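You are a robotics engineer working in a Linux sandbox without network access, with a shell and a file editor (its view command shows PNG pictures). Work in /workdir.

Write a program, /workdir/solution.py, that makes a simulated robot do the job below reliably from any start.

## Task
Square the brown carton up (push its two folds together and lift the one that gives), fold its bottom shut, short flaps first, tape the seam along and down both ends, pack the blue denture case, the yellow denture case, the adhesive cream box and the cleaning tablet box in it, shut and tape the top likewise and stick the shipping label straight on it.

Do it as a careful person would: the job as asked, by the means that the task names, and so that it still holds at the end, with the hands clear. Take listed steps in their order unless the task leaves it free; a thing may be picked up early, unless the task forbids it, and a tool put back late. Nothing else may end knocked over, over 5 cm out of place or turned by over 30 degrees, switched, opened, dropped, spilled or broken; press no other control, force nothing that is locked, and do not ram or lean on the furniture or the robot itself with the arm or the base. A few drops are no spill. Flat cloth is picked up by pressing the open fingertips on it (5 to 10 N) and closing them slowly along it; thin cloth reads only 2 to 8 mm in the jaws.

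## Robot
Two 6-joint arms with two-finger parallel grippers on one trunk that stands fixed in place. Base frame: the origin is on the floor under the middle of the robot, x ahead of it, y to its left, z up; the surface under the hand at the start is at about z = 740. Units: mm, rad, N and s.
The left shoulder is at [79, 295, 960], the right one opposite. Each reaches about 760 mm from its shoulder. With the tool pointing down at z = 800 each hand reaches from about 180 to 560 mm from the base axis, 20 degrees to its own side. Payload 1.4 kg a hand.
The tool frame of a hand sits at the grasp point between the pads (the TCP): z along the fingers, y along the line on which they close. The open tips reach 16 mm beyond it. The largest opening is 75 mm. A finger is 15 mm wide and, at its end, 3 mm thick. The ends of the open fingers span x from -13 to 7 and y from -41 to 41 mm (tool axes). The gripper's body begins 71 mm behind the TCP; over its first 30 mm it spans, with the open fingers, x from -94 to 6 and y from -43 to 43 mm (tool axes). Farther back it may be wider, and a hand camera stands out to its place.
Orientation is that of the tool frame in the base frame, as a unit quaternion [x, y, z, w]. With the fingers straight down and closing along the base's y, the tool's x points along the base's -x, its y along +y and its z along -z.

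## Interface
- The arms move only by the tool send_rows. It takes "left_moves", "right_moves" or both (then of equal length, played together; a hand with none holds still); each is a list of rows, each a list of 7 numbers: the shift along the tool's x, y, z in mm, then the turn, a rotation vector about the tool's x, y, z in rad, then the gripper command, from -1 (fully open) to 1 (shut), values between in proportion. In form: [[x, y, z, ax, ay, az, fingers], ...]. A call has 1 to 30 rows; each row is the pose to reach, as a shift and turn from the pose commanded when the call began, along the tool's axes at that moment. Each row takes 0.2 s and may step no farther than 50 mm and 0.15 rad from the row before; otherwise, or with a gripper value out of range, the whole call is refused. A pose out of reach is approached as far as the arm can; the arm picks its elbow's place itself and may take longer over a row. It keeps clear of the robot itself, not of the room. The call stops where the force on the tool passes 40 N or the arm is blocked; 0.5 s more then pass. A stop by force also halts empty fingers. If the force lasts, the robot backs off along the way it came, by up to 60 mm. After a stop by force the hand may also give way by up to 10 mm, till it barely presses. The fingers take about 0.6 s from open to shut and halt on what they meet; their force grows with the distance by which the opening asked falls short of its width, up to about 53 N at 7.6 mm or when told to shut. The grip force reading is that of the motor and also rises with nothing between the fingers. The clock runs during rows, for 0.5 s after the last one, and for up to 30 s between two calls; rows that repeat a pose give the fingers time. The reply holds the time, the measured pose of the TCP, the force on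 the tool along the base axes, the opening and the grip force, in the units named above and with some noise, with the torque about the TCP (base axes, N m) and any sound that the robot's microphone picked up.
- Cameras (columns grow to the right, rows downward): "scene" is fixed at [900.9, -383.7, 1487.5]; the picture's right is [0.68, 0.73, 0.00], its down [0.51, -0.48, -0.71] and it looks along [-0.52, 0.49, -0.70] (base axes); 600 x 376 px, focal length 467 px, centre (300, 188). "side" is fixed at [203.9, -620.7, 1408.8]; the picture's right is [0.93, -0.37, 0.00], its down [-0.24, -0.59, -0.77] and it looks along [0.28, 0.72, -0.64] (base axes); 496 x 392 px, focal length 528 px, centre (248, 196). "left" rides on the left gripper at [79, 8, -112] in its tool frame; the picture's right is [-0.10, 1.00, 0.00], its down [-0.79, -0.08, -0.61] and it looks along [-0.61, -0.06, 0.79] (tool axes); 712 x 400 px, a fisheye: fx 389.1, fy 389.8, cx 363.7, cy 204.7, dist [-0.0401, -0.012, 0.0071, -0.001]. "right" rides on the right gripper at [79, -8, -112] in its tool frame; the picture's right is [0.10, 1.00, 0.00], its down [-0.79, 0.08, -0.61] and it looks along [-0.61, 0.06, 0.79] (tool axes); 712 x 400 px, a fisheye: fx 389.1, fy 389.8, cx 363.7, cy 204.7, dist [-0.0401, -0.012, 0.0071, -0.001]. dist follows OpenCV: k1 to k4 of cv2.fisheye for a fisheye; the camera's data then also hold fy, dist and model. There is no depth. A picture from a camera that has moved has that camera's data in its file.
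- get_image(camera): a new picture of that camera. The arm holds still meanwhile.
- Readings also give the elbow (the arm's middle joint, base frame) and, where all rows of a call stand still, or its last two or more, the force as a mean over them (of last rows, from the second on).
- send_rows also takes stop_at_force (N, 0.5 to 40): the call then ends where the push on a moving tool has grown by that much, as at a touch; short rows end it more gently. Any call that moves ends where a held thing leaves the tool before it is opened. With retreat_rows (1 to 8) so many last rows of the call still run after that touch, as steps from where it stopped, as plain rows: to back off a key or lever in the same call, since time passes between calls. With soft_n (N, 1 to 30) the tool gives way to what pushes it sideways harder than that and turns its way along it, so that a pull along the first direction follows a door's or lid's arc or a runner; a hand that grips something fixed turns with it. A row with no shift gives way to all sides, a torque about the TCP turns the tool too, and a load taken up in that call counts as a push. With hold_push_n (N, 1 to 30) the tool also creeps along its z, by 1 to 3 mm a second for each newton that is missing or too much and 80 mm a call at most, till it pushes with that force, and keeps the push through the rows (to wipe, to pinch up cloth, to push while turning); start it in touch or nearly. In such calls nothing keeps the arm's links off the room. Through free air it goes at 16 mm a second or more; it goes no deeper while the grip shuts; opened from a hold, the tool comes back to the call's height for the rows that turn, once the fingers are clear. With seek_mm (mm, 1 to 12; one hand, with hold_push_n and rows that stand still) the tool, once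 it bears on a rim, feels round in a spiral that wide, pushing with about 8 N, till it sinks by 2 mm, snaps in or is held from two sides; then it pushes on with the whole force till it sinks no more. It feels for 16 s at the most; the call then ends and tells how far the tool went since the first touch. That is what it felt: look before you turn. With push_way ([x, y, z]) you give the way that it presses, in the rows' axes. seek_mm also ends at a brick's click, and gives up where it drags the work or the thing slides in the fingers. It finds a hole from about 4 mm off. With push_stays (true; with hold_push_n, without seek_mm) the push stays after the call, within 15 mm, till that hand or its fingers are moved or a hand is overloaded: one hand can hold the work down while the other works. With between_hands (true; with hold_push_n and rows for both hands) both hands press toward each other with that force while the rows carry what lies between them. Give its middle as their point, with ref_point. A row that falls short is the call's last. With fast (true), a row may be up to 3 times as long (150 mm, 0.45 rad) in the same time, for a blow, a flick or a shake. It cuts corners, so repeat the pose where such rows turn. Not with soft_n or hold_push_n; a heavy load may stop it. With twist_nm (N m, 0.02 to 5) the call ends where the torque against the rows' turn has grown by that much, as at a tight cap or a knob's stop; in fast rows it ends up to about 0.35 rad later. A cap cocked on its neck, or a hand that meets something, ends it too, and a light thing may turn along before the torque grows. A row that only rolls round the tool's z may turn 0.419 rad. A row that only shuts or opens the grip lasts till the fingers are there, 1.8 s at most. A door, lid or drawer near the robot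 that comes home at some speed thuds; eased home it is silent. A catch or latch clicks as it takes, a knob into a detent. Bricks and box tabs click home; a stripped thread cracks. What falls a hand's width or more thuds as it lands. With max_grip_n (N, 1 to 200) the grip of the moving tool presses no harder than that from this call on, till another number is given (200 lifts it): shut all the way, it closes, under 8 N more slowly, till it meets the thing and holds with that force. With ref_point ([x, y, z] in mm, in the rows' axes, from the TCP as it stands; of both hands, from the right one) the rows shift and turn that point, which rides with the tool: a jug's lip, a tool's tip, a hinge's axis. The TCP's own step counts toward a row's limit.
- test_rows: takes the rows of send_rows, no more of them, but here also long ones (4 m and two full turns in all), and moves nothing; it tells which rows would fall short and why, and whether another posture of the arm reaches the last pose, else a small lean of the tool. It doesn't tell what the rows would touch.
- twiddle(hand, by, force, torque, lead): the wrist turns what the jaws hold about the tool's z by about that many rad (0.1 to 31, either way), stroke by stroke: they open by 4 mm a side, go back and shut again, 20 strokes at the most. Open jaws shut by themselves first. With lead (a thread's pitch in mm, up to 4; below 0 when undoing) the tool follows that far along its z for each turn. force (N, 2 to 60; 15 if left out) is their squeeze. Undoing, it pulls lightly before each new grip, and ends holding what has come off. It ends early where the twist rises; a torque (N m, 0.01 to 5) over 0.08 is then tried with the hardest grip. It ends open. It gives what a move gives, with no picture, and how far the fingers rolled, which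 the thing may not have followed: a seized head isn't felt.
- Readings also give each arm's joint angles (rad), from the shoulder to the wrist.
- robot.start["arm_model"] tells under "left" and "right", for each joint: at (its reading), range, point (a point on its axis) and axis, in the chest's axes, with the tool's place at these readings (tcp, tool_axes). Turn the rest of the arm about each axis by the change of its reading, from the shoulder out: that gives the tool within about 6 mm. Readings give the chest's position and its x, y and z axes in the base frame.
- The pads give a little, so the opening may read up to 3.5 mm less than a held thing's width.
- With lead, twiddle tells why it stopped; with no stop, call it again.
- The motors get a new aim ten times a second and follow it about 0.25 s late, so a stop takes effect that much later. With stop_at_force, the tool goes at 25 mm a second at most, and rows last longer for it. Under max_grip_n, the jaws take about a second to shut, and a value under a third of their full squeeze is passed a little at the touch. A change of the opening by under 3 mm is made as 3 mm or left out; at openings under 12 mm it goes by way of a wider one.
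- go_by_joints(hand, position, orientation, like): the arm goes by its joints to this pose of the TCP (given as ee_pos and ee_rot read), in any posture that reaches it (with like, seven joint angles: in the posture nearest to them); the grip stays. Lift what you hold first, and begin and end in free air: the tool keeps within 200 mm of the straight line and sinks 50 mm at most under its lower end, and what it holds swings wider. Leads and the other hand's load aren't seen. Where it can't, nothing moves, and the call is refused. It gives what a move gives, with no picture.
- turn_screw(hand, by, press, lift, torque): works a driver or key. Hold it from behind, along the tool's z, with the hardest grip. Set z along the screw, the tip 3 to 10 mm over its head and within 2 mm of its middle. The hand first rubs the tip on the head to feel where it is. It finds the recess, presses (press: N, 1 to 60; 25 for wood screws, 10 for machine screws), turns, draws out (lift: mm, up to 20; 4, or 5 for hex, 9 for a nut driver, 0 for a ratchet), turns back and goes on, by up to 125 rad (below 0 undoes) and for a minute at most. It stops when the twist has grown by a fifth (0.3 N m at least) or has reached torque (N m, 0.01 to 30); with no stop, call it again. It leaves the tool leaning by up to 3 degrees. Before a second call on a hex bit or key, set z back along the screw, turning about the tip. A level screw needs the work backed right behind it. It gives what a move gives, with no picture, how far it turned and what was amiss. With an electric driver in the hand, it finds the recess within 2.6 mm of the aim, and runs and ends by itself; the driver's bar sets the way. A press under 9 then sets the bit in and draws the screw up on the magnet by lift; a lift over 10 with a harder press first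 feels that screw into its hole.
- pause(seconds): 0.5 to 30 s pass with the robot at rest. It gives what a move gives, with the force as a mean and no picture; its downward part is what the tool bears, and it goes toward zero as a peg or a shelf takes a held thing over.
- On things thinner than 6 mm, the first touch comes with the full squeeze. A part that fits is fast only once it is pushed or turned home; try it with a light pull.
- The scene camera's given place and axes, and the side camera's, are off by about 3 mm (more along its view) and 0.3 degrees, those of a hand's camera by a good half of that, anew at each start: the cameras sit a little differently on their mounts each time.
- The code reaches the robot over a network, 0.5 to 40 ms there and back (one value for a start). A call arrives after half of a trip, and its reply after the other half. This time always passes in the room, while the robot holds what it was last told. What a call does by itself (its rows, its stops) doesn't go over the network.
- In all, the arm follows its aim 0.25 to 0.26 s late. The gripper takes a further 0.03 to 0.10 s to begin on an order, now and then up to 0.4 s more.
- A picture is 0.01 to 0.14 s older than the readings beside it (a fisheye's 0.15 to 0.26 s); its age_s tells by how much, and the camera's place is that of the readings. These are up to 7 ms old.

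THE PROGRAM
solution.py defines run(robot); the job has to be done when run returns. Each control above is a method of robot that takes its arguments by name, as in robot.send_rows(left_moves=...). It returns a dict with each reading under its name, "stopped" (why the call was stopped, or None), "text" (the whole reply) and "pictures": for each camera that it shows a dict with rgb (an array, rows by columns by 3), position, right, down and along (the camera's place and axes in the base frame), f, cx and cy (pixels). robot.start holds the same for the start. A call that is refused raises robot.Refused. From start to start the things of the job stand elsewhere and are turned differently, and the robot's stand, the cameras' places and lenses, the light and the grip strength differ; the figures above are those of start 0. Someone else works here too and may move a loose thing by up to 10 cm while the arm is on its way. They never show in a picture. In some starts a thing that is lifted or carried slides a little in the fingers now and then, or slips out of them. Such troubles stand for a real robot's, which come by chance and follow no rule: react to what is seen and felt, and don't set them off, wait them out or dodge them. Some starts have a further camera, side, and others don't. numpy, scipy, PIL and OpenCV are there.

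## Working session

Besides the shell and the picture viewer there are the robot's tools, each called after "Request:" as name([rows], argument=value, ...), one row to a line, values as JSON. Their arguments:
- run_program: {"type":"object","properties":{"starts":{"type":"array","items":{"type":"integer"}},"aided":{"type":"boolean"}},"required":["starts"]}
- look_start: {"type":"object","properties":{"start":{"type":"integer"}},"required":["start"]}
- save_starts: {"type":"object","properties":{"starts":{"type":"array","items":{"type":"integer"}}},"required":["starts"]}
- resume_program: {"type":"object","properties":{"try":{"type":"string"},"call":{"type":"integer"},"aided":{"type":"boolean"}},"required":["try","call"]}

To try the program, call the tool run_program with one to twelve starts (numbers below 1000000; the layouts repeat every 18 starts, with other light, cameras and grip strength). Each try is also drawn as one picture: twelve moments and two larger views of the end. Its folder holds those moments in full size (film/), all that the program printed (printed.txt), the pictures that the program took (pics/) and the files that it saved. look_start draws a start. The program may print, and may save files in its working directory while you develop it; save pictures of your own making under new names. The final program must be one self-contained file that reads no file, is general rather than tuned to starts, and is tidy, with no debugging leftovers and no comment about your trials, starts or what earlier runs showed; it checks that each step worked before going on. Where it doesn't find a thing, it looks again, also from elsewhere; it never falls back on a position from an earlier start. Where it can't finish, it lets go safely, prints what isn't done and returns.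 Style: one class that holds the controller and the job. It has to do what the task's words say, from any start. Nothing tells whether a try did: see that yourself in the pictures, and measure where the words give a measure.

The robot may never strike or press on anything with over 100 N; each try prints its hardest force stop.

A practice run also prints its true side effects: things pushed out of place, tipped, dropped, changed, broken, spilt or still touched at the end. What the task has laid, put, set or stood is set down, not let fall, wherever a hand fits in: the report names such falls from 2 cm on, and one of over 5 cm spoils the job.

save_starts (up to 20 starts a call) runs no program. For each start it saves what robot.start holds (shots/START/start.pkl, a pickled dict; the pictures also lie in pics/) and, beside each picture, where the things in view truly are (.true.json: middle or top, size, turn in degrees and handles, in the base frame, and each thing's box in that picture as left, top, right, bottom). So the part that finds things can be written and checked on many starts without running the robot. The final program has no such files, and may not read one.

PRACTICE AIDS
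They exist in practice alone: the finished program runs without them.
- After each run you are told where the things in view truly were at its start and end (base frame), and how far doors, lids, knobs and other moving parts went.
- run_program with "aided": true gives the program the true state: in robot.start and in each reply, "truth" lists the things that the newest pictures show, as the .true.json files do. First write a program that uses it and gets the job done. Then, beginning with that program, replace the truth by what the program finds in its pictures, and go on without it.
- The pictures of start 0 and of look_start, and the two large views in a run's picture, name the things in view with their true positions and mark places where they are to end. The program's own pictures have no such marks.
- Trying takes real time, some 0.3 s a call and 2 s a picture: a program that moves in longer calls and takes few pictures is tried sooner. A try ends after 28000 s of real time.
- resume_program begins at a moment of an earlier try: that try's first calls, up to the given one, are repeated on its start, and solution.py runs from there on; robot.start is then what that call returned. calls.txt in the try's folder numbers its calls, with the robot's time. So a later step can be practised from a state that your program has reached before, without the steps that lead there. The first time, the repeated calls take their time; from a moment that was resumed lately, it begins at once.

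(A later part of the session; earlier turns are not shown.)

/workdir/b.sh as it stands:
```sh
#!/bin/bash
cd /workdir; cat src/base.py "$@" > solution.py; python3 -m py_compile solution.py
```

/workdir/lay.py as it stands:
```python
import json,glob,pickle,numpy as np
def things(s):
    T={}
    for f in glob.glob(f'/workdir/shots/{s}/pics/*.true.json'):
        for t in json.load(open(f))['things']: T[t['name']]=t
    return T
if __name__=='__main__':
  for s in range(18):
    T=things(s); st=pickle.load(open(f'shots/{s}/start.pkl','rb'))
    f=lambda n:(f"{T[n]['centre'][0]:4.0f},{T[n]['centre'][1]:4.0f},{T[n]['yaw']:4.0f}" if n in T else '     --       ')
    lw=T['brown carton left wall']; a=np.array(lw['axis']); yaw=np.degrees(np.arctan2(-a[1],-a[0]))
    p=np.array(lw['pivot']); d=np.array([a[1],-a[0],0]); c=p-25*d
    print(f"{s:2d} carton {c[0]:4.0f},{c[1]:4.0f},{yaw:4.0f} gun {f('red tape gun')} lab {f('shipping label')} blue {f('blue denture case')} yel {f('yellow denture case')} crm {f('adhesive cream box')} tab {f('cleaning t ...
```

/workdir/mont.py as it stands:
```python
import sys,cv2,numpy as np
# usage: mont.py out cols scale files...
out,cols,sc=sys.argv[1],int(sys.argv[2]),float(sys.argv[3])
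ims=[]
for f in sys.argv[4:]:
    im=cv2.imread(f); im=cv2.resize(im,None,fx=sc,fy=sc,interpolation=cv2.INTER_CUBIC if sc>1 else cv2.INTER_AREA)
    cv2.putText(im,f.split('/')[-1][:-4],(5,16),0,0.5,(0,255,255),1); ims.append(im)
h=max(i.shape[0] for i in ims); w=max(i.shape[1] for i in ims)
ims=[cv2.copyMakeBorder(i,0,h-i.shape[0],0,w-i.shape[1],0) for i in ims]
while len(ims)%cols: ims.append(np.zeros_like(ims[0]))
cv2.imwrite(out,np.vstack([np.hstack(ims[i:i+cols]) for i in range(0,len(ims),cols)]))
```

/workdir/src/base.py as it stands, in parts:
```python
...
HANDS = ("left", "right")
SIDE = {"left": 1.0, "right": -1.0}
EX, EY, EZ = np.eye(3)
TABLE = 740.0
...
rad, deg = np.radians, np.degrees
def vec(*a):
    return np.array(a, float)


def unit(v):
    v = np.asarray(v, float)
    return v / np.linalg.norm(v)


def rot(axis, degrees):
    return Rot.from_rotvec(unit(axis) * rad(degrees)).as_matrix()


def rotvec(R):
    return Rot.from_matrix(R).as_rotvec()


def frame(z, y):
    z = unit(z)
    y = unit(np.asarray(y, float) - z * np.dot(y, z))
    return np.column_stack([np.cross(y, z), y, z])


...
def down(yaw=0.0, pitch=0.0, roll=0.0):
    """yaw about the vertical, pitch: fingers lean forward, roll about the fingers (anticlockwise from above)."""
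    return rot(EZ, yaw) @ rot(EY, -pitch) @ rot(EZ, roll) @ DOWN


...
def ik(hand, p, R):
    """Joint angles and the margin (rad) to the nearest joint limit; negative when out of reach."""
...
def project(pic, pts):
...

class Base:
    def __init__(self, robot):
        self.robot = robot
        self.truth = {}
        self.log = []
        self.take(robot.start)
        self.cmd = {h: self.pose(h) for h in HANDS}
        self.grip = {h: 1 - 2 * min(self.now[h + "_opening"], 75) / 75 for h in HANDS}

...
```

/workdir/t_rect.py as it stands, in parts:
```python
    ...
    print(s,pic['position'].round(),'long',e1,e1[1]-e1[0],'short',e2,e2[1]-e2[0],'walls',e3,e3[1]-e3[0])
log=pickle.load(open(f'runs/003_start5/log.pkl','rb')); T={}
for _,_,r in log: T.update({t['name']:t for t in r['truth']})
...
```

View /workdir/v/a.png

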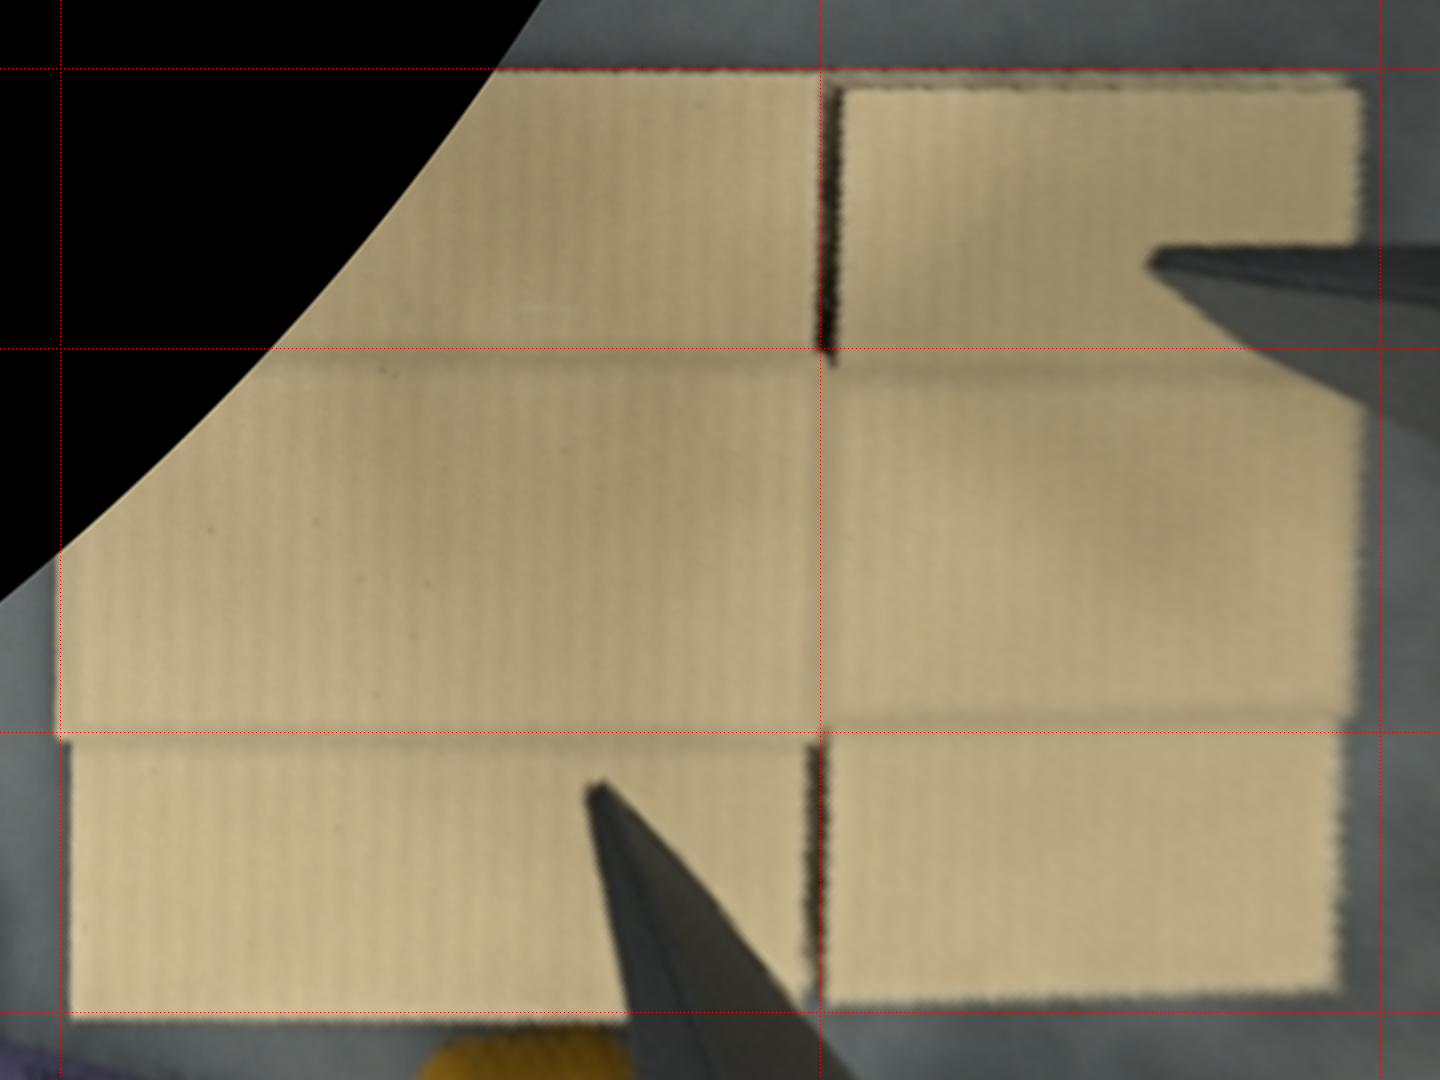

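```bash
cd /workdir; python3 - <<'E'
s=open('src/base.py').read()
s=s[:s.index('class Base:')]+'''def error(hand, p, R):
    """Shift and turn from the pose that the motors read to the true one."""
    s = SIDE[hand]
    w = p - R @ vec(44, 0, 166.3) - vec(60, 300 * s, 960)
    B = rot(EZ, deg(np.arctan2(w[1], w[0])))
    return B @ vec(0, 8 * s, -3), B @ rot(EY, 3.0) @ B.T


def to_true(hand, p, R):
    d, D = error(hand, p, R)
    return p + d, D @ R


def to_read(hand, p, R):
    a, A = p, R
    for _ in range(3):
        d, D = error(hand, a, A)
        a, A = p - d, D.T @ R
    return a, A


DBG = open("dbg.txt", "w")


def say(*a):
    print(*a, file=DBG, flush=True)


class Base:
    def __init__(self, robot):
        self.robot = robot
        self.truth = {}
        self.log = []
        self.moves = []
        self.now = {}
        self.take(robot.start)
        self.cmd = {h: self.read(h) for h in HANDS}
        self.goal = {h: self.pose(h) for h in HANDS}
        self.grip = {h: 1 - 2 * min(self.now[h + "_opening"], 75) / 75 for h in HANDS}

    def take(self, reply):
        self.now = {**self.now, **reply}
        for t in reply.get("truth") or []:
            self.truth[t["name"].replace("brown carton ", "")] = t
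        return reply

    def read(self, h):
        return vec(*self.now[h + "_ee_pos"]), Rot.from_quat(self.now[h + "_ee_rot"]).as_matrix()

    def pose(self, h):
        return to_true(h, *self.read(h))

    def look(self, *cameras, tag=""):
        for camera in cameras:
            r = self.take(self.robot.get_image(camera=camera))
            self.log.append((tag, camera, self.now))
        return r["pictures"][camera]

    def dump(self):
        pickle.dump(self.log, open("log.pkl", "wb"))
        pickle.dump(self.moves, open("moves.pkl", "wb"))

    def show(self, tag, hands=HANDS):
        for h in hands:
            p, R = self.pose(h)
            say(tag, h[0], "t", self.now["time"], "p", p.round(1), "err", (p - self.goal[h][0]).round(1), deg(rotvec(R @ self.goal[h][1].T)).round(1), "F", self.now[h + "_contact_force"],
                "op", self.now[h + "_opening"], self.now[h + "_grip_force"], self.now["stopped"] or "")

    def angles(self, tag=""):
        fresh = {t["name"].replace("brown carton ", ""): t for t in self.now.get("truth") or []}
        say(tag, "  ".join("".join(w[0] for w in n.split()).replace("fb", "Fb").replace("ft", "Ft") + "=%d" % t["now"] for n, t in sorted(fresh.items()) if "now" in t and "door" not in n),
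            *[(t["centre"], t["yaw"], t["tilt"]) for n, t in fresh.items() if n == "brown carton"], *[("in", t["top"], t["yaw"]) for n, t in fresh.items() if n == "inside"])

    def move(self, left=None, right=None, step=30.0, turn=0.14, **opts):
        """Each hand gets a list of waypoints (p, R, grip); None keeps the former value."""
        ways = {h: ([w] if isinstance(w, tuple) else w) for h, w in (("left", left), ("right", right)) if w is not None}
        last = {h: (*self.goal[h], self.grip[h]) for h in ways}
        rows = {h: [] for h in ways}
        for i in range(max(len(w) for w in ways.values())):
            goal, n = {}, 1
            for h, w in ways.items():
                g = tuple(w[min(i, len(w) - 1)]) + (None, None)
                goal[h] = tuple(b if a is None else a for a, b in zip(g[:3], last[h]))
                n = max(n, np.linalg.norm(goal[h][0] - last[h][0]) / step, np.linalg.norm(rotvec(last[h][1].T @ goal[h][1])) / turn)
            n = int(np.ceil(n - 1e-6))
            for h in ways:
                (p0, R0, _), (p1, R1, g) = last[h], goal[h]
                w = rotvec(R0.T @ R1)
                rows[h] += [(p0 + (p1 - p0) * k / n, R0 @ Rot.from_rotvec(w * k / n).as_matrix(), g) for k in range(1, n + 1)]
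                last[h] = goal[h]
        total = len(next(iter(rows.values())))
        size = int(np.ceil(total / np.ceil(total / 30)))
        for h in rows:
            m = min(ik(h, *to_read(h, p, R))[1] for p, R, g in rows[h])
            if m < 0:
                say("OUT OF REACH", h, m, deg(ik(h, *to_read(h, *rows[h][-1][:2]))[0]))
        for i in range(0, total, size):
            args = {}
            for h in rows:
                p0, R0 = self.cmd[h]
                args[h + "_moves"] = [[*map(float, R0.T @ (a - p0)), *map(float, rotvec(R0.T @ A)), float(g)] for p, R, g in rows[h][i:i + size] for a, A in [to_read(h, p, R)]]
            before = dict(self.cmd)
            self.take(self.robot.send_rows(**args, **opts))
            for h in rows:
                p, R, self.grip[h] = rows[h][i:i + size][-1]
                self.goal[h], self.cmd[h] = (p, R), to_read(h, p, R)
            self.moves.append((before, dict(self.cmd), args, opts, {k: v for k, v in self.now.items() if k not in ("pictures", "arm_model")}))
            extra = [l for l in self.now["text"].split("\\n") if not l.startswith(("time", "left_", "right_", "chest", "left joints", "right joints"))]
            if extra:
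                say("TEXT", *extra)
            if self.now["stopped"]:
                say("STOPPED", self.now["stopped"])
                for h in rows:
                    self.cmd[h], self.goal[h] = self.read(h), self.pose(h)
                return False
        return True
'''
open('src/base.py','w').write(s)
E
cat > e3.py <<'E'

def flatframe(T):
    lw, bw = T["left wall"], T["back wall"]
    v = vec(*lw["centre"]) - vec(*bw["pivot"]); v[2] = 0; v = unit(v); u = np.cross(v, EZ)
    c = vec(*lw["pivot"]) - 25 * v; c[2] = TABLE
    return c, u, v


def run(robot):
    b = Base(robot)
    c, u, v = flatframe(b.truth)
    yaw = deg(np.arctan2(u[1], u[0]))
    # look at the gripper
    b.move(left=(vec(400, 130, 880), down(-20, 0, 20), 1), right=(vec(400, -80, 940), down(20, 0, 70) , -1))
    b.move(right=(vec(400, -10, 930), rot(EX, 45) @ down(0, 0, 90), -1))
    b.show("g"); b.look("right")
    b.move(left=(vec(400, 130, 880), down(0, 0, -90), 1))
    b.look("right")
    b.move(left=(vec(400, 130, 880), down(0, 0, -90), -1)); b.move(left=(None,))
    b.look("right")
    RL = rot(u, -25) @ down(yaw)
    RR = rot(u, 35) @ down(yaw)
    tip = lambda p, R: p - R @ vec(-3, 0, 16)
    b.move(left=(tip(c + v * 185 + EZ * 100, RL), RL, 1), right=(tip(c - v * 185 + EZ * 100, RR), RR, 1))
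    for z in (15, 5, -5):
        b.move(left=(tip(c + v * 180 + EZ * z, RL),), right=(tip(c - v * 180 + EZ * z, RR),), step=15); b.show(z)
    b.look("left", "right", "side")
    for y in (165, 155):
        b.move(left=(tip(c + v * y - EZ * 3, RL),), right=(tip(c - v * y - EZ * 3, RR),), step=5); b.show(y); b.angles()
    for a in (5, 10, 20, 30, 45, 60):
        p = c - v * 25 + 132 * (-v * np.cos(rad(a)) + EZ * np.sin(rad(a)))
        b.move(right=(tip(p, RR),), step=8); b.show(a); b.angles()
    b.look("left", "right", "side")
    b.dump()
E
./b.sh e3.py
```

```text
(no output)
```

Request:
run_program(starts=[5], aided=true)

```text
start 5: the program ran to its end; ended at 25 s after 26 calls; force stops 0; side effects: pk carton left is still touched; pk carton left bottom is still touched; picture: runs/004_start5/film.png
truly, at the start (base frame, mm): blue denture case middle [568.0, 219.0, 758.0], turned -82.0 degrees; brown carton inside top [348.0, 178.0, 813.0], turned -86.0 degrees; yellow denture case middle [569.0, 84.0, 758.0], turned 11.0 degrees; adhesive cream box middle [366.0, -171.0, 752.0], turned 144.0 degrees; cleaning tablet box middle [573.0, -31.0, 757.0], turned -102.0 degrees; shipping label middle [530.0, -160.0, 815.0], turned -86.0 degrees; brown carton left bottom flap middle [308.0, 200.0, 748.0], turned to 0.0 degrees (shut 90.0, open 0.0); brown carton left wall middle [388.0, 206.0, 748.0], turned to 2.0 degrees (shut 90.0, open 0.0); brown carton front bottom flap middle [306.0, 175.0, 742.0], turned to 0.0 degrees (shut 90.0, open 0.0); brown carton left top flap middle [468.0, 211.0, 748.0], turned to 0.0 degrees (shut 90.0, open 0.0); brown carton front top flap middle [474.0, 187.0, 742.0], turned to 0.0 degrees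 (shut 90.0, open 0.0); brown carton back bottom flap middle [316.0, 35.0, 751.0], turned to 0.0 degrees (shut 90.0, open 0.0); brown carton back wall middle [400.0, 41.0, 751.0], turned to 178.0 degrees (shut 90.0, open 0.0); red tape gun middle [418.0, 395.0, 769.0], turned 9.0 degrees; brown carton right bottom flap middle [322.0, 10.0, 744.0], turned to -0.0 degrees (shut 90.0, open 0.0); brown carton right wall middle [402.0, 16.0, 744.0], turned to 2.0 degrees (shut 90.0, open 0.0)
truly, at the end (base frame, mm): brown carton middle [396.0, 161.0, 742.0], turned -85.0 degrees; blue denture case middle [568.0, 219.0, 758.0], turned -82.0 degrees; brown carton inside top [355.0, 157.0, 813.0], turned -85.0 degrees; yellow denture case middle [569.0, 84.0, 758.0], turned 11.0 degrees; adhesive cream box middle [366.0, -171.0, 752.0], turned 144.0 degrees; cleaning tablet box middle [573.0, -31.0, 757.0], turned -102.0 degrees; shipping label middle [530.0, -160.0, 815.0], turned -86.0 degrees; brown carton left bottom flap middle [315.0, 179.0, 748.0], turned to 0.3 degrees (shut 90.0, open 0.0); brown carton left wall middle [394.0, 186.0, 748.0], turned to 2.0 degrees (shut 90.0, open 0.0); brown carton front bottom flap middle [313.0, 153.0, 742.0], turned to 0.0 degrees (shut 90.0, open 0.0); brown carton back wall middle [409.0, 21.0, 751.0], turned to 178.0 degrees (shut 90.0, open 0.0); brown carton back bottom flap middle [325.0, 14.0, 751.0], turned to 0.0 degrees (shut 90.0, open 0.0); brown carton back top flap middle [492.0, 29.0, 751.0], turned to 0.0 degrees (shut 90.0, open 0.0); brown carton left top flap middle [474.0, 193.0, 748.0], turned to 0.0 degrees (shut 90.0, open 0.0); brown carton right top flap middle [491.0, 3.0, 744.0], turned to -0.0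 degrees (shut 90.0, open 0.0); brown carton front top flap middle [480.0, 168.0, 742.0], turned to 0.0 degrees (shut 90.0, open 0.0)
truly, parts that move: brown carton left bottom flap turns from 90 (shut) to 0 (open) degrees: 0 at the start, 0 to 0.3 on the way, 0.3 at the end; brown carton left wall turns from 90 (shut) to 0 (open) degrees: 2 at the start, 2 to 2 on the way, 2 at the end; brown carton front bottom flap turns from 90 (shut) to 0 (open) degrees: 0 at the start, 0 to 0 on the way, 0 at the end; brown carton left top flap turns from 90 (shut) to 0 (open) degrees: 0 at the start, 0 to 0 on the way, 0 at the end; brown carton front top flap turns from 90 (shut) to 0 (open) degrees: 0 at the start, 0 to 0 on the way, 0 at the end; brown carton back bottom flap turns from 90 (shut) to 0 (open) degrees: 0 at the start, 0 to 0 on the way, 0 at the end; brown carton back wall turns from 90 (shut) to 0 (open) degrees: 178 at the start, 178 to 178 on the way, 178 at the end; brown carton right bottom flap turns from 90 (shut) to 0 (open) degrees: -0 at the start, -0 to -0 on the way, -0 at the end
```

```bash
cd /workdir; cat runs/004_start5/dbg.txt; P=runs/004_start5/pics; python3 mont.py v/a.png 3 0.9 $(ls $P/*.png | grep -v 000_)
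```

```text
g l t 5.0 p [397.8 133.9 882.8] err [-2.2  3.9  2.8] [ 0.1  0.2 -0.1] F [-3.1, 1.6, -1.0] op 0.0 34.9 
g r t 5.0 p [399.8 -10.4 925.2] err [-0.2 -0.4 -4.8] [-0.7  0.1  0.2] F [6.6, 3.3, 0.4] op 75.0 0.1 
TEXT left hand out of reach, approached as far as the arm can: row 11 (row 11: the arm would meet the other arm; short by 0.0 mm and 0.157 rad)
15 l t 14.5 p [334.  285.8 770.9] err [-44.2 -11.3   1.4] [ 0.5 -0.4 16.6] F [-1.1, -0.3, 2.0] op 0.0 38.8 
15 r t 14.5 p [409.  -76.8 783.7] err [ 3.4  1.1 15.6] [ 0.8 -0.9  0.3] F [-1.5, -1.6, 5.9] op 0.0 38.1 
5 l t 15.2 p [333.9 285.5 760.5] err [-44.4 -11.6   1. ] [ 0.6 -0.1 16.6] F [0.6, 1.0, 1.3] op 0.0 38.9 
5 r t 15.2 p [408.8 -76.8 782.7] err [ 3.2  1.1 24.6] [ 0.8 -0.9  0.3] F [-6.7, -3.6, 11.2] op 0.0 38.4 
-5 l t 15.9 p [334.1 285.5 757.6] err [-44.1 -11.6   8.1] [ 0.3 -0.1 16.7] F [-0.3, 2.3, 9.1] op 0.0 38.1 
-5 r t 15.9 p [409.  -76.5 781.9] err [ 3.4  1.4 33.8] [ 0.8 -0.9  0.3] F [-10.4, -4.9, 16.9] op 0.0 38.6 
165 l t 17.3 p [337.5 272.4 758.6] err [-41.9  -9.7   7.1] [-0.1  0.2 17. ] F [-2.1, 2.6, 7.2] op 0.0 38.7 
165 r t 17.3 p [409.3 -72.7 783.8] err [ 4.7 -9.9 33.7] [ 0.9  0.  -1.1] F [-10.6, -9.4, 16.4] op 0.0 38.7 
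 bbf=0  btf=0  bw=178  Fbf=0  lbf=0  ltf=0  lw=2  rbf=0  rw=2 ([394.0, 169.0, 742.0], -85.0, 0) ('in', [352.0, 166.0, 813.0], -85.0)
155 l t 18.2 p [340.1 262.9 758.6] err [-39.9  -9.2   7.1] [-0.2  0.3 17. ] F [-3.9, 2.5, 7.5] op 0.0 38.9 
155 r t 18.2 p [410.9 -68.6 784.1] err [  7.1 -15.7  34. ] [-0.1  0.5 -2.6] F [-11.9, -12.3, 19.4] op 0.0 38.8 
 bbf=0  btf=0  bw=178  Fbf=0  lbf=0  ltf=0  lw=2  rbf=0  rw=2 ([396.0, 161.0, 742.0], -85.0, 0) ('in', [354.0, 158.0, 813.0], -85.0)
5 l t 19.1 p [340.1 262.8 758.6] err [-39.9  -9.3   7.1] [-0.2  0.3 17. ] F [-3.4, 2.8, 8.1] op 0.0 38.8 
5 r t 19.1 p [411.1 -68.9 785.4] err [  7.2 -14.5  20.8] [-0.1  0.5 -2.6] F [-5.0, -9.5, 12.7] op 0.0 38.8 
 bbf=0  btf=0  bw=178  Fbf=0  lbf=0  ltf=0  lw=2  rbf=0  rw=2 ([396.0, 161.0, 742.0], -85.0, 0) ('in', [354.0, 158.0, 813.0], -85.0)
10 l t 20.1 p [339.9 262.6 758.8] err [-40.1  -9.5   7.3] [-0.2  0.4 17. ] F [-2.6, 4.0, 8.8] op 0.0 38.5 
10 r t 20.1 p [402.9 -51.7 784.6] err [-0.9  1.2  8.6] [ 0.2 -0.2  0. ] F [-0.5, 0.7, 2.3] op 0.0 38.9 
 bbf=0  btf=0  bw=178  Fbf=0  lbf=0  ltf=0  lw=2  rbf=0  rw=2 ([396.0, 161.0, 742.0], -85.0, 0) ('in', [354.0, 158.0, 813.0], -85.0)
20 l t 21.2 p [339.9 262.5 758.8] err [-40.1  -9.6   7.3] [-0.2  0.4 17. ] F [-3.1, 4.2, 9.0] op 0.0 38.3 
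20 r t 21.2 p [396.5 -51.3 788.3] err [ -6.8  -4.3 -10. ] [-0.3  1.4  0.3] F [0.4, -0.7, -3.2] op 0.0 38.4 
 bbf=0  btf=0  bw=178  Fbf=0  lbf=0  ltf=0  lw=2  rbf=0  rw=2 ([396.0, 161.0, 742.0], -85.0, 0) ('in', [354.0, 157.0, 813.0], -85.0)
30 l t 22.3 p [339.9 262.4 758.8] err [-40.1  -9.7   7.3] [-0.3  0.4 17. ] F [-2.7, 2.6, 7.9] op 0.0 38.6 
30 r t 22.3 p [397.5 -40.5 809.9] err [-5.2 -3.2 -9.2] [-0.1  1.   0.4] F [0.0, -0.5, -1.4] op 0.0 38.6 
 bbf=0  btf=0  bw=178  Fbf=0  lbf=0  ltf=0  lw=2  rbf=0  rw=2 ([396.0, 161.0, 742.0], -85.0, 0) ('in', [354.0, 157.0, 813.0], -85.0)
45 l t 23.8 p [339.9 262.6 758.8] err [-40.1  -9.5   7.3] [-0.4  0.4 17. ] F [-2.0, 2.4, 7.4] op 0.0 38.3 
45 r t 23.8 p [396.8 -18.5 837.4] err [-4.3 -2.2 -9. ] [-0.3  0.9  0.5] F [0.3, -0.4, -2.3] op 0.0 38.8 
 bbf=0  btf=0  bw=178  Fbf=0  lbf=0  ltf=0  lw=2  rbf=0  rw=2 ([396.0, 161.0, 742.0], -85.0, 0) ('in', [354.0, 157.0, 813.0], -85.0)
60 l t 25.3 p [340.  262.5 758.8] err [-40.   -9.6   7.3] [-0.3  0.4 17. ] F [-3.2, 2.4, 7.6] op 0.0 38.5 
60 r t 25.3 p [395.    9.1 858.7] err [-4.1 -1.8 -8.7] [0.1 0.8 0.3] F [0.5, 0.0, -1.9] op 0.0 38.8 
 bbf=0  btf=0  bw=178  Fbf=0  lbf=0  ltf=0  lw=2  rbf=0  rw=2 ([396.0, 161.0, 742.0], -85.0, 0) ('in', [355.0, 157.0, 813.0], -85.0)
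```

View /workdir/v/a.png

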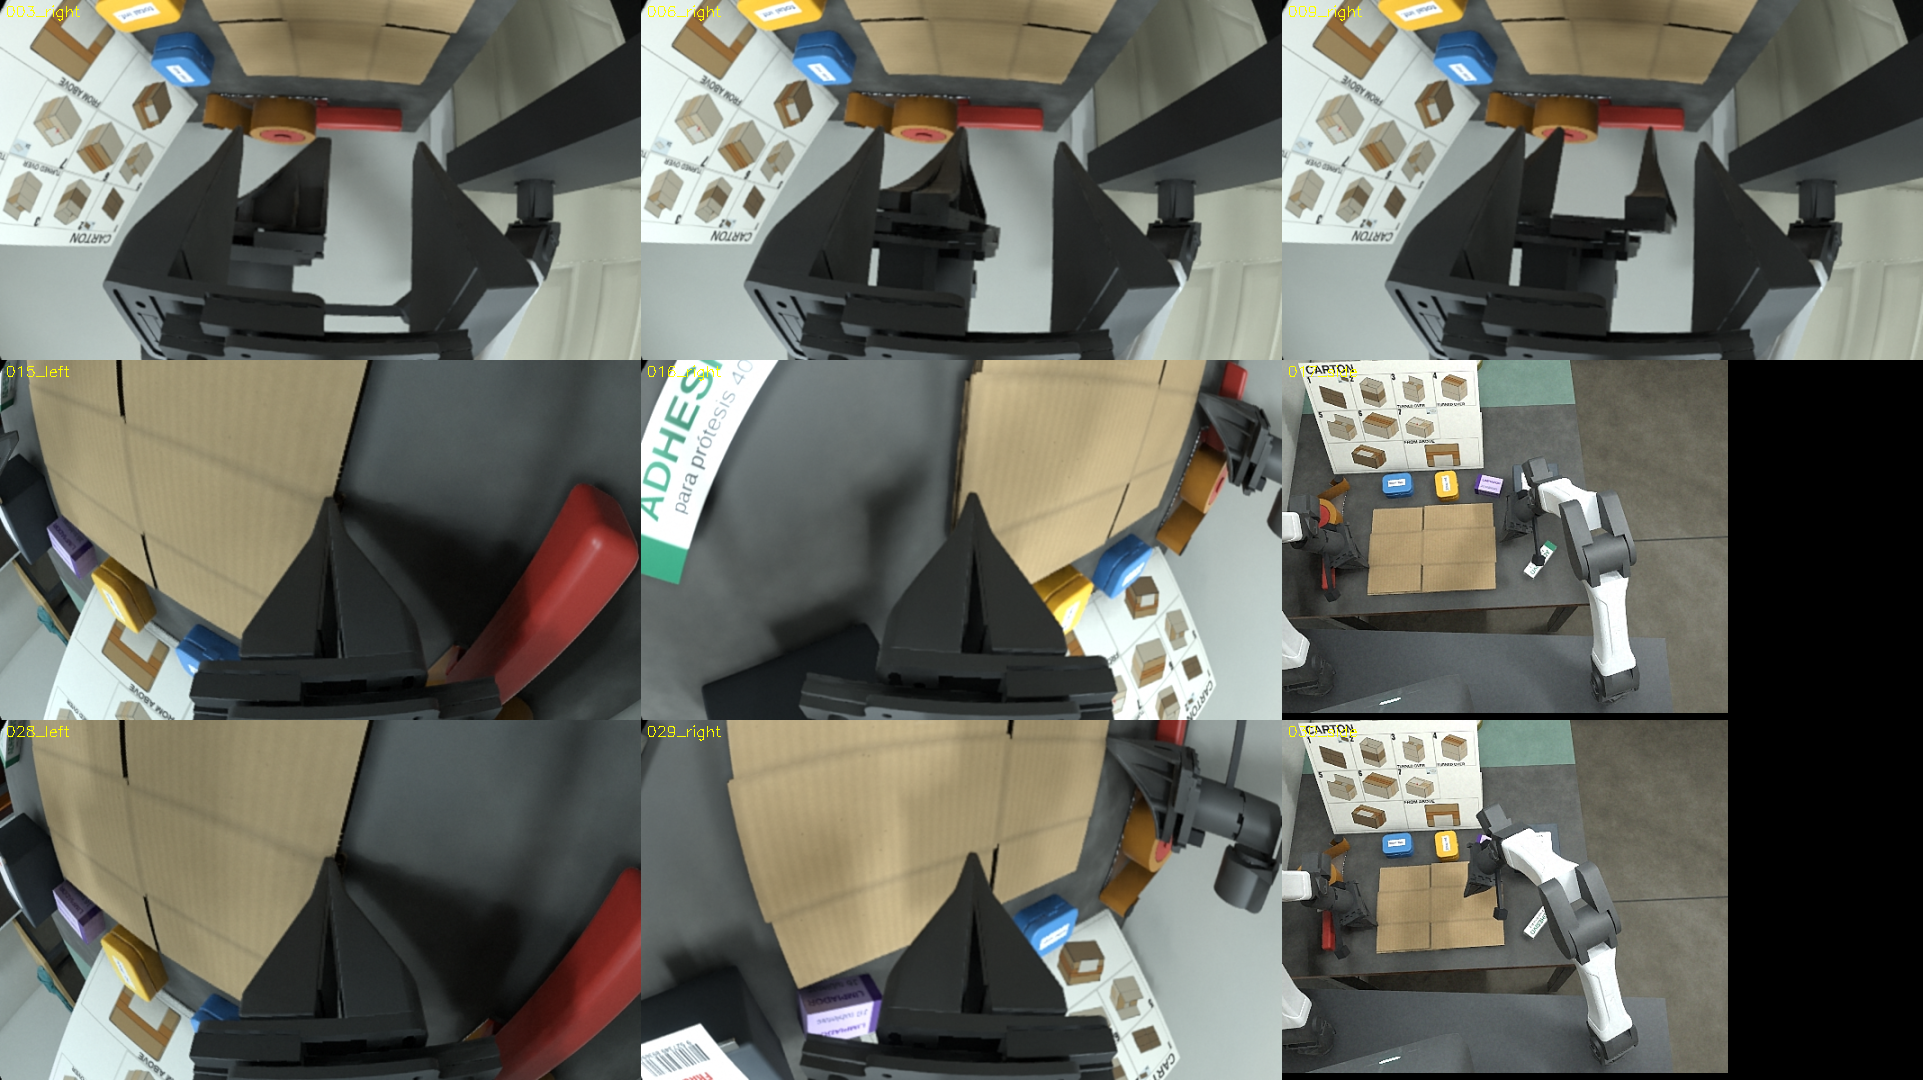

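```bash
cd /workdir; python3 - <<'E'
s=open('src/base.py').read()
s=s.replace('''            if self.now["stopped"]:
                say("STOPPED", self.now["stopped"])''','''            if self.now["stopped"] or "out of reach" in self.now["text"]:
                say("STOPPED", self.now["stopped"])''')
open('src/base.py','w').write(s)
E
cat > e4.py <<'E'

def run(robot):
    b = Base(robot)
    ax = vec(380, 260, 960)
    def L(roll, g):
        R = down(0, 0, roll)
        return (ax + R @ vec(44, 0, 0), R, g)
    R = rot(EZ, -15) @ frame(EY, -EZ)
    cam = vec(380, -170, 1060)
    for Rr in (rot(EZ, -15) @ frame(EY, -EZ), rot(EZ, 15) @ frame(EY, EZ)):
        say(deg(ik("right", cam - Rr @ vec(79, 0, -112), Rr)[0]))
    Rr = rot(EZ, -15) @ frame(EY, -EZ)
    b.move(left=L(0, -1), right=(vec(400, -200, 1000), down(30, 30), -1))
    r = robot.go_by_joints(hand="right", position=list(cam - Rr @ vec(79, 0, -112)), orientation=list(Rot.from_matrix(Rr).as_quat()))
    b.take(r); b.cmd["right"], b.goal["right"] = b.read("right"), b.pose("right")
    for roll in (0, 90, -90):
        for g in (-1, 1):
            b.move(left=L(roll, g)); b.move(left=[(None,)] * 3); b.show(roll); b.look("right")
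    b.dump()
E
python3 - <<'E'
import sys; sys.path.insert(0,'/workdir/src')
from base import *
cam = vec(380, -170, 1060)
for Rr in (rot(EZ, -15) @ frame(EY, -EZ), rot(EZ, 15) @ frame(EY, EZ),rot(EZ, -15) @ frame(EY, EZ)):
    print(Rr[:,0], Rr@vec(-.61,0,.79), deg(ik("right", cam - Rr @ vec(79, 0, -112), Rr)[0]))
E
./b.sh e4.py
```

```text
[ 0.97 -0.26  0.  ] [-0.38  0.92  0.  ] [ 30.31 -17.3  158.13 -50.83  45.31 -90.  ]
[-0.97 -0.26  0.  ] [0.38 0.92 0.  ] [ 13.58  79.11  13.76 177.13   1.42 -90.  ]
[-0.97  0.26  0.  ] [0.79 0.61 0.  ] [  6.14  27.08 109.06 -46.14  21.14  90.  ]
```

```bash
cd /workdir; sed -i 's/Rr = rot(EZ, -15) @ frame(EY, -EZ)$/Rr = rot(EZ, -22) @ frame(EY, -EZ)/; s/cam = vec(380, -170, 1060)/cam = vec(400, -170, 1060)/; s/ax = vec(380, 260, 960)/ax = vec(400, 260, 960)/' e4.py; ./b.sh e4.py
```

```text
(no output)
```

Request:
run_program(starts=[5])

```text
start 5: the program ran to its end; ended at 23 s after 20 calls; force stops 0; side effects: none; picture: runs/005_start5/film.png
truly, at the start (base frame, mm): blue denture case middle [568.0, 219.0, 758.0], turned -82.0 degrees; brown carton inside top [348.0, 178.0, 813.0], turned -86.0 degrees; yellow denture case middle [569.0, 84.0, 758.0], turned 11.0 degrees; adhesive cream box middle [366.0, -171.0, 752.0], turned 144.0 degrees; cleaning tablet box middle [573.0, -31.0, 757.0], turned -102.0 degrees; shipping label middle [530.0, -160.0, 815.0], turned -86.0 degrees; brown carton left bottom flap middle [308.0, 200.0, 748.0], turned to 0.0 degrees (shut 90.0, open 0.0); brown carton left wall middle [388.0, 206.0, 748.0], turned to 2.0 degrees (shut 90.0, open 0.0); brown carton front bottom flap middle [306.0, 175.0, 742.0], turned to 0.0 degrees (shut 90.0, open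 0.0); brown carton left top flap middle [468.0, 211.0, 748.0], turned to 0.0 degrees (shut 90.0, open 0.0); brown carton front top flap middle [474.0, 187.0, 742.0], turned to 0.0 degrees (shut 90.0, open 0.0); brown carton back bottom flap middle [316.0, 35.0, 751.0], turned to 0.0 degrees (shut 90.0, open 0.0); brown carton back wall middle [400.0, 41.0, 751.0], turned to 178.0 degrees (shut 90.0, open 0.0); red tape gun middle [418.0, 395.0, 769.0], turned 9.0 degrees; brown carton right bottom flap middle [322.0, 10.0, 744.0], turned to -0.0 degrees (shut 90.0, open 0.0); brown carton right wall middle [402.0, 16.0, 744.0], turned to 2.0 degrees (shut 90.0, open 0.0)
truly, at the end (base frame, mm): blue denture case middle [568.0, 219.0, 758.0], turned -82.0 degrees; brown carton inside top [348.0, 178.0, 813.0], turned -86.0 degrees; yellow denture case middle [569.0, 84.0, 758.0], turned 11.0 degrees; adhesive cream box middle [366.0, -171.0, 752.0], turned 144.0 degrees; cleaning tablet box middle [573.0, -31.0, 757.0], turned -102.0 degrees; shipping label middle [530.0, -160.0, 815.0], turned -86.0 degrees; red tape gun middle [418.0, 395.0, 769.0], turned 9.0 degrees; brown carton left wall middle [388.0, 206.0, 748.0], turned to 2.0 degrees (shut 90.0, open 0.0); brown carton left top flap middle [468.0, 211.0, 748.0], turned to 0.0 degrees (shut 90.0, open 0.0); brown carton left bottom flap middle [308.0, 200.0, 748.0], turned to 0.0 degrees (shut 90.0, open 0.0); brown carton front top flap middle [474.0, 187.0, 742.0], turned to 0.0 degrees (shut 90.0, open 0.0); brown carton front bottom flap middle [306.0, 175.0, 742.0], turned to 0.0 degrees (shut 90.0, open 0.0); brown carton back wall middle [400.0, 41.0, 751.0], turned to 178.0 degrees (shut 90.0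, open 0.0); brown carton right wall middle [402.0, 16.0, 744.0], turned to 2.0 degrees (shut 90.0, open 0.0); brown carton back bottom flap middle [316.0, 35.0, 751.0], turned to 0.0 degrees (shut 90.0, open 0.0); brown carton right bottom flap middle [322.0, 10.0, 744.0], turned to -0.0 degrees (shut 90.0, open 0.0)
truly, parts that move: brown carton left bottom flap turns from 90 (shut) to 0 (open) degrees: 0 at the start, 0 to 0 on the way, 0 at the end; brown carton left wall turns from 90 (shut) to 0 (open) degrees: 2 at the start, 2 to 2 on the way, 2 at the end; brown carton front bottom flap turns from 90 (shut) to 0 (open) degrees: 0 at the start, 0 to 0 on the way, 0 at the end; brown carton left top flap turns from 90 (shut) to 0 (open) degrees: 0 at the start, 0 to 0 on the way, 0 at the end; brown carton front top flap turns from 90 (shut) to 0 (open) degrees: 0 at the start, 0 to 0 on the way, 0 at the end; brown carton back bottom flap turns from 90 (shut) to 0 (open) degrees: 0 at the start, 0 to 0 on the way, 0 at the end; brown carton back wall turns from 90 (shut) to 0 (open) degrees: 178 at the start, 178 to 178 on the way, 178 at the end; brown carton right bottom flap turns from 90 (shut) to 0 (open) degrees: -0 at the start, -0 to -0 on the way, -0 at the end
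```

```bash
cd /workdir; R=$(ls -d runs/* | tail -1); cat $R/dbg.txt; cat > t_grip.py <<'E'
import sys; sys.path.insert(0,'src')
from base import *
log=pickle.load(open(sys.argv[1]+'/log.pkl','rb'))
ims=[]
for i,(tag,cam,r) in enumerate(log):
    if i in(3,): continue
    pic=dict(r['pictures'][cam]); pr=vec(*r['right_ee_pos']); Rr=Rot.from_quat(r['right_ee_rot']).as_matrix(); d,D=error('right',pr,Rr)
    pic['position']=pr+d+D@(pic['position']-pr)
    for k in('right','down','along'): pic[k]=D@pic[k]
    p,R=to_true('left',vec(*r['left_ee_pos']),Rot.from_quat(r['left_ee_rot']).as_matrix())
    A,Z=np.meshgrid(np.arange(-130,130,.7),np.arange(-300,40,.7))
    if i<2: A=A*1.15-20; P=p+A[...,None]*R[:,0]+Z[...,None]*R[:,2]
    else: P=p+A[...,None]*R[:,1]+Z[...,None]*R[:,2]
    px=project(pic,P).astype(np.float32); im=cv2.remap(pic['rgb'][...,::-1],px[...,0],px[...,1],cv2.INTER_CUBIC)
    im=(255*(im/255.)**0.6).astype(np.uint8)
    for a in range(-150,151,50):
        j=np.argmin(abs(A[0]-a)); im[::3,j]=(0,0,255); cv2.putText(im,str(a),(j,12),0,.4,(0,0,255))
    for z in range(-300,41,50):
        j=np.argmin(abs(Z[:,0]-z)); im[j,::3]=(0,0,255); cv2.putText(im,str(z),(0,j),0,.4,(0,0,255))
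    ims.append(im)
cv2.imwrite('v/a.png',np.hstack(ims))
E
python3 t_grip.py $R
```

```text
[ 27.84 -12.35 154.86 -52.51  42.84 -90.  ]
[ 13.02  79.5   13.76 176.74   1.98 -90.  ]
0 l t 5.5 p [353.9 260.8 960. ] err [-2.1  0.8  0. ] [ 0.2 -0.   0.1] F [-2.0, 0.1, -1.2] op 75.0 0.0 
0 r t 5.5 p [ 376.7  -43.4 1055. ] err [-0.3 -0.2 -1.1] [-0.1  0.2  0. ] F [2.4, 1.4, -0.6] op 75.0 0.0 
0 l t 7.8 p [354.5 260.6 959.7] err [-1.5  0.6 -0.3] [0.1 0.2 0.1] F [-3.0, 0.1, -1.2] op 0.0 38.8 
0 r t 7.8 p [ 376.7  -43.4 1055. ] err [-0.3 -0.2 -1.1] [-0.1  0.2  0. ] F [2.9, 0.4, -1.7] op 75.0 0.1 
90 l t 11.8 p [400.4 217.3 957.5] err [ 0.4  1.3 -2.5] [0.  0.5 0. ] F [3.5, -0.6, -0.2] op 75.0 0.0 
90 r t 11.8 p [ 376.7  -43.4 1055. ] err [-0.3 -0.2 -1.1] [-0.1  0.2  0. ] F [2.8, 2.2, 0.5] op 75.0 0.1 
90 l t 14.1 p [400.3 217.4 957.4] err [ 0.3  1.4 -2.6] [0.  0.5 0. ] F [1.7, -0.4, 0.5] op 0.0 38.5 
90 r t 14.1 p [ 376.7  -43.4 1055. ] err [-0.3 -0.2 -1.1] [-0.1  0.2  0. ] F [2.3, 0.9, -0.1] op 75.0 0.2 
-90 l t 20.4 p [398.5 303.2 958.3] err [-1.5 -0.8 -1.7] [0.  0.6 0.4] F [4.6, -1.4, 1.4] op 74.5 0.0 
-90 r t 20.4 p [ 376.7  -43.4 1055. ] err [-0.3 -0.2 -1.1] [-0.1  0.2  0. ] F [3.0, 1.9, -0.6] op 75.0 0.0 
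-90 l t 22.6 p [398.7 303.1 958.1] err [-1.3 -0.9 -1.9] [ 0.1  0.5 -0.1] F [1.1, -1.1, -0.5] op 0.0 38.5 
-90 r t 22.6 p [ 376.7  -43.4 1055. ] err [-0.3 -0.2 -1.1] [-0.1  0.2  0. ] F [3.1, 1.7, -0.3] op 75.0 0.0 
```

View /workdir/v/a.png

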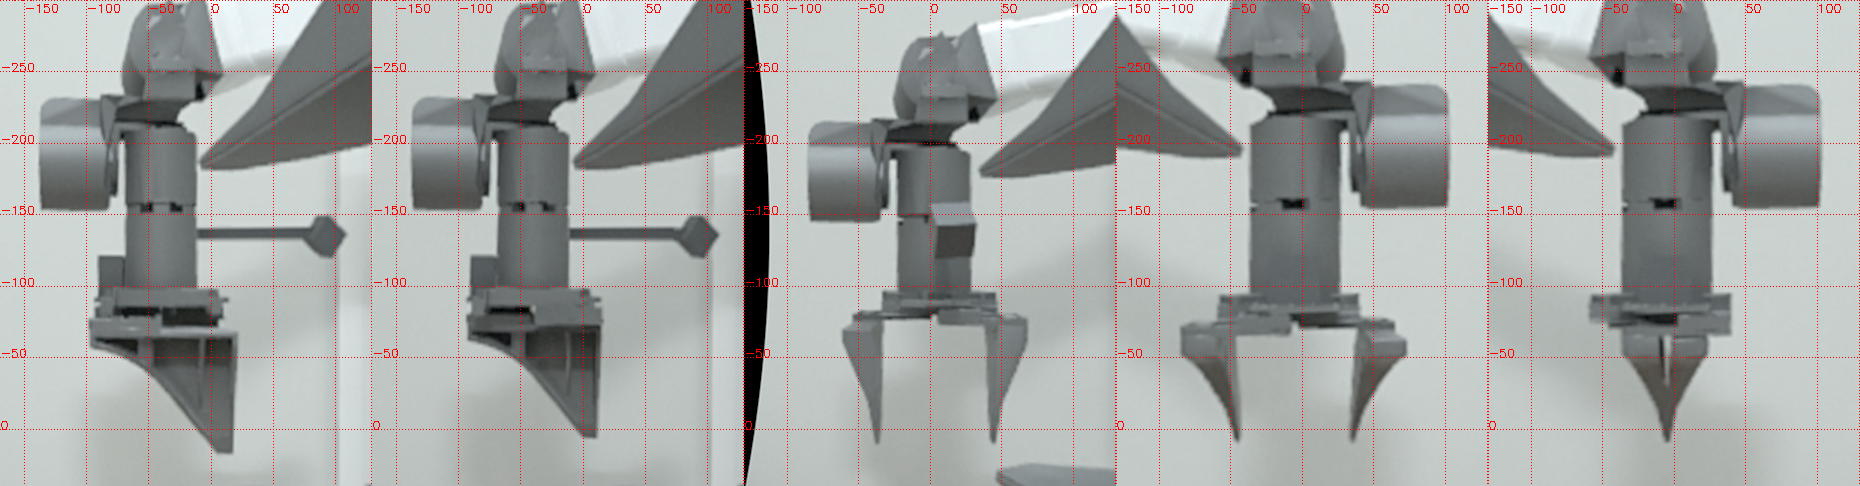

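```bash
cd /workdir
cat > e3.py <<'E'

def flatframe(T):
    lw, bw = T["left wall"], T["back wall"]
    v = vec(*lw["centre"]) - vec(*bw["pivot"]); v[2] = 0; v = unit(v); u = np.cross(v, EZ)
    c = vec(*lw["pivot"]) - 25 * v; c[2] = TABLE
    return c, u, v


def run(robot):
    b = Base(robot)
    c, u, v = flatframe(b.truth)
    yaw = deg(np.arctan2(u[1], u[0]))
    RL = rot(u, -25) @ down(yaw, 15)
    RR = rot(u, 20) @ down(yaw, 25)
    tip = lambda p, R: p - R @ vec(0, 0, 16)
    b.move(left=(tip(c + v * 185 + EZ * 100, RL), RL, 1), right=(tip(c - v * 185 + EZ * 100, RR), RR, 1))
    for z in (15, 5, -5):
        b.move(left=(tip(c + v * 180 + EZ * z, RL),), right=(tip(c - v * 180 + EZ * z, RR),), step=15); b.show(z)
    b.look("left", "right", "side")
    for y in (165, 155):
        b.move(left=(tip(c + v * y - EZ * 3, RL),), right=(tip(c - v * y - EZ * 3, RR),), step=5); b.show(y); b.angles()
    for a in (5, 10, 20, 30, 45, 60, 90, 120):
        p = c - v * 25 + 132 * (-v * np.cos(rad(a)) + EZ * np.sin(rad(a)))
        b.move(right=(tip(p, RR),), step=8); b.show(a); b.angles()
        if a in (20, 60, 120):
            b.look("side")
    for a in (100, 80, 60, 40, 20):
        p = c - v * 25 + 132 * (-v * np.cos(rad(a)) + EZ * np.sin(rad(a)))
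        b.move(right=(tip(p, RR),), step=12); b.show(a, ["right"]); b.angles()
    b.look("side")
    b.dump()
E
./b.sh e3.py
```

```text
(no output)
```

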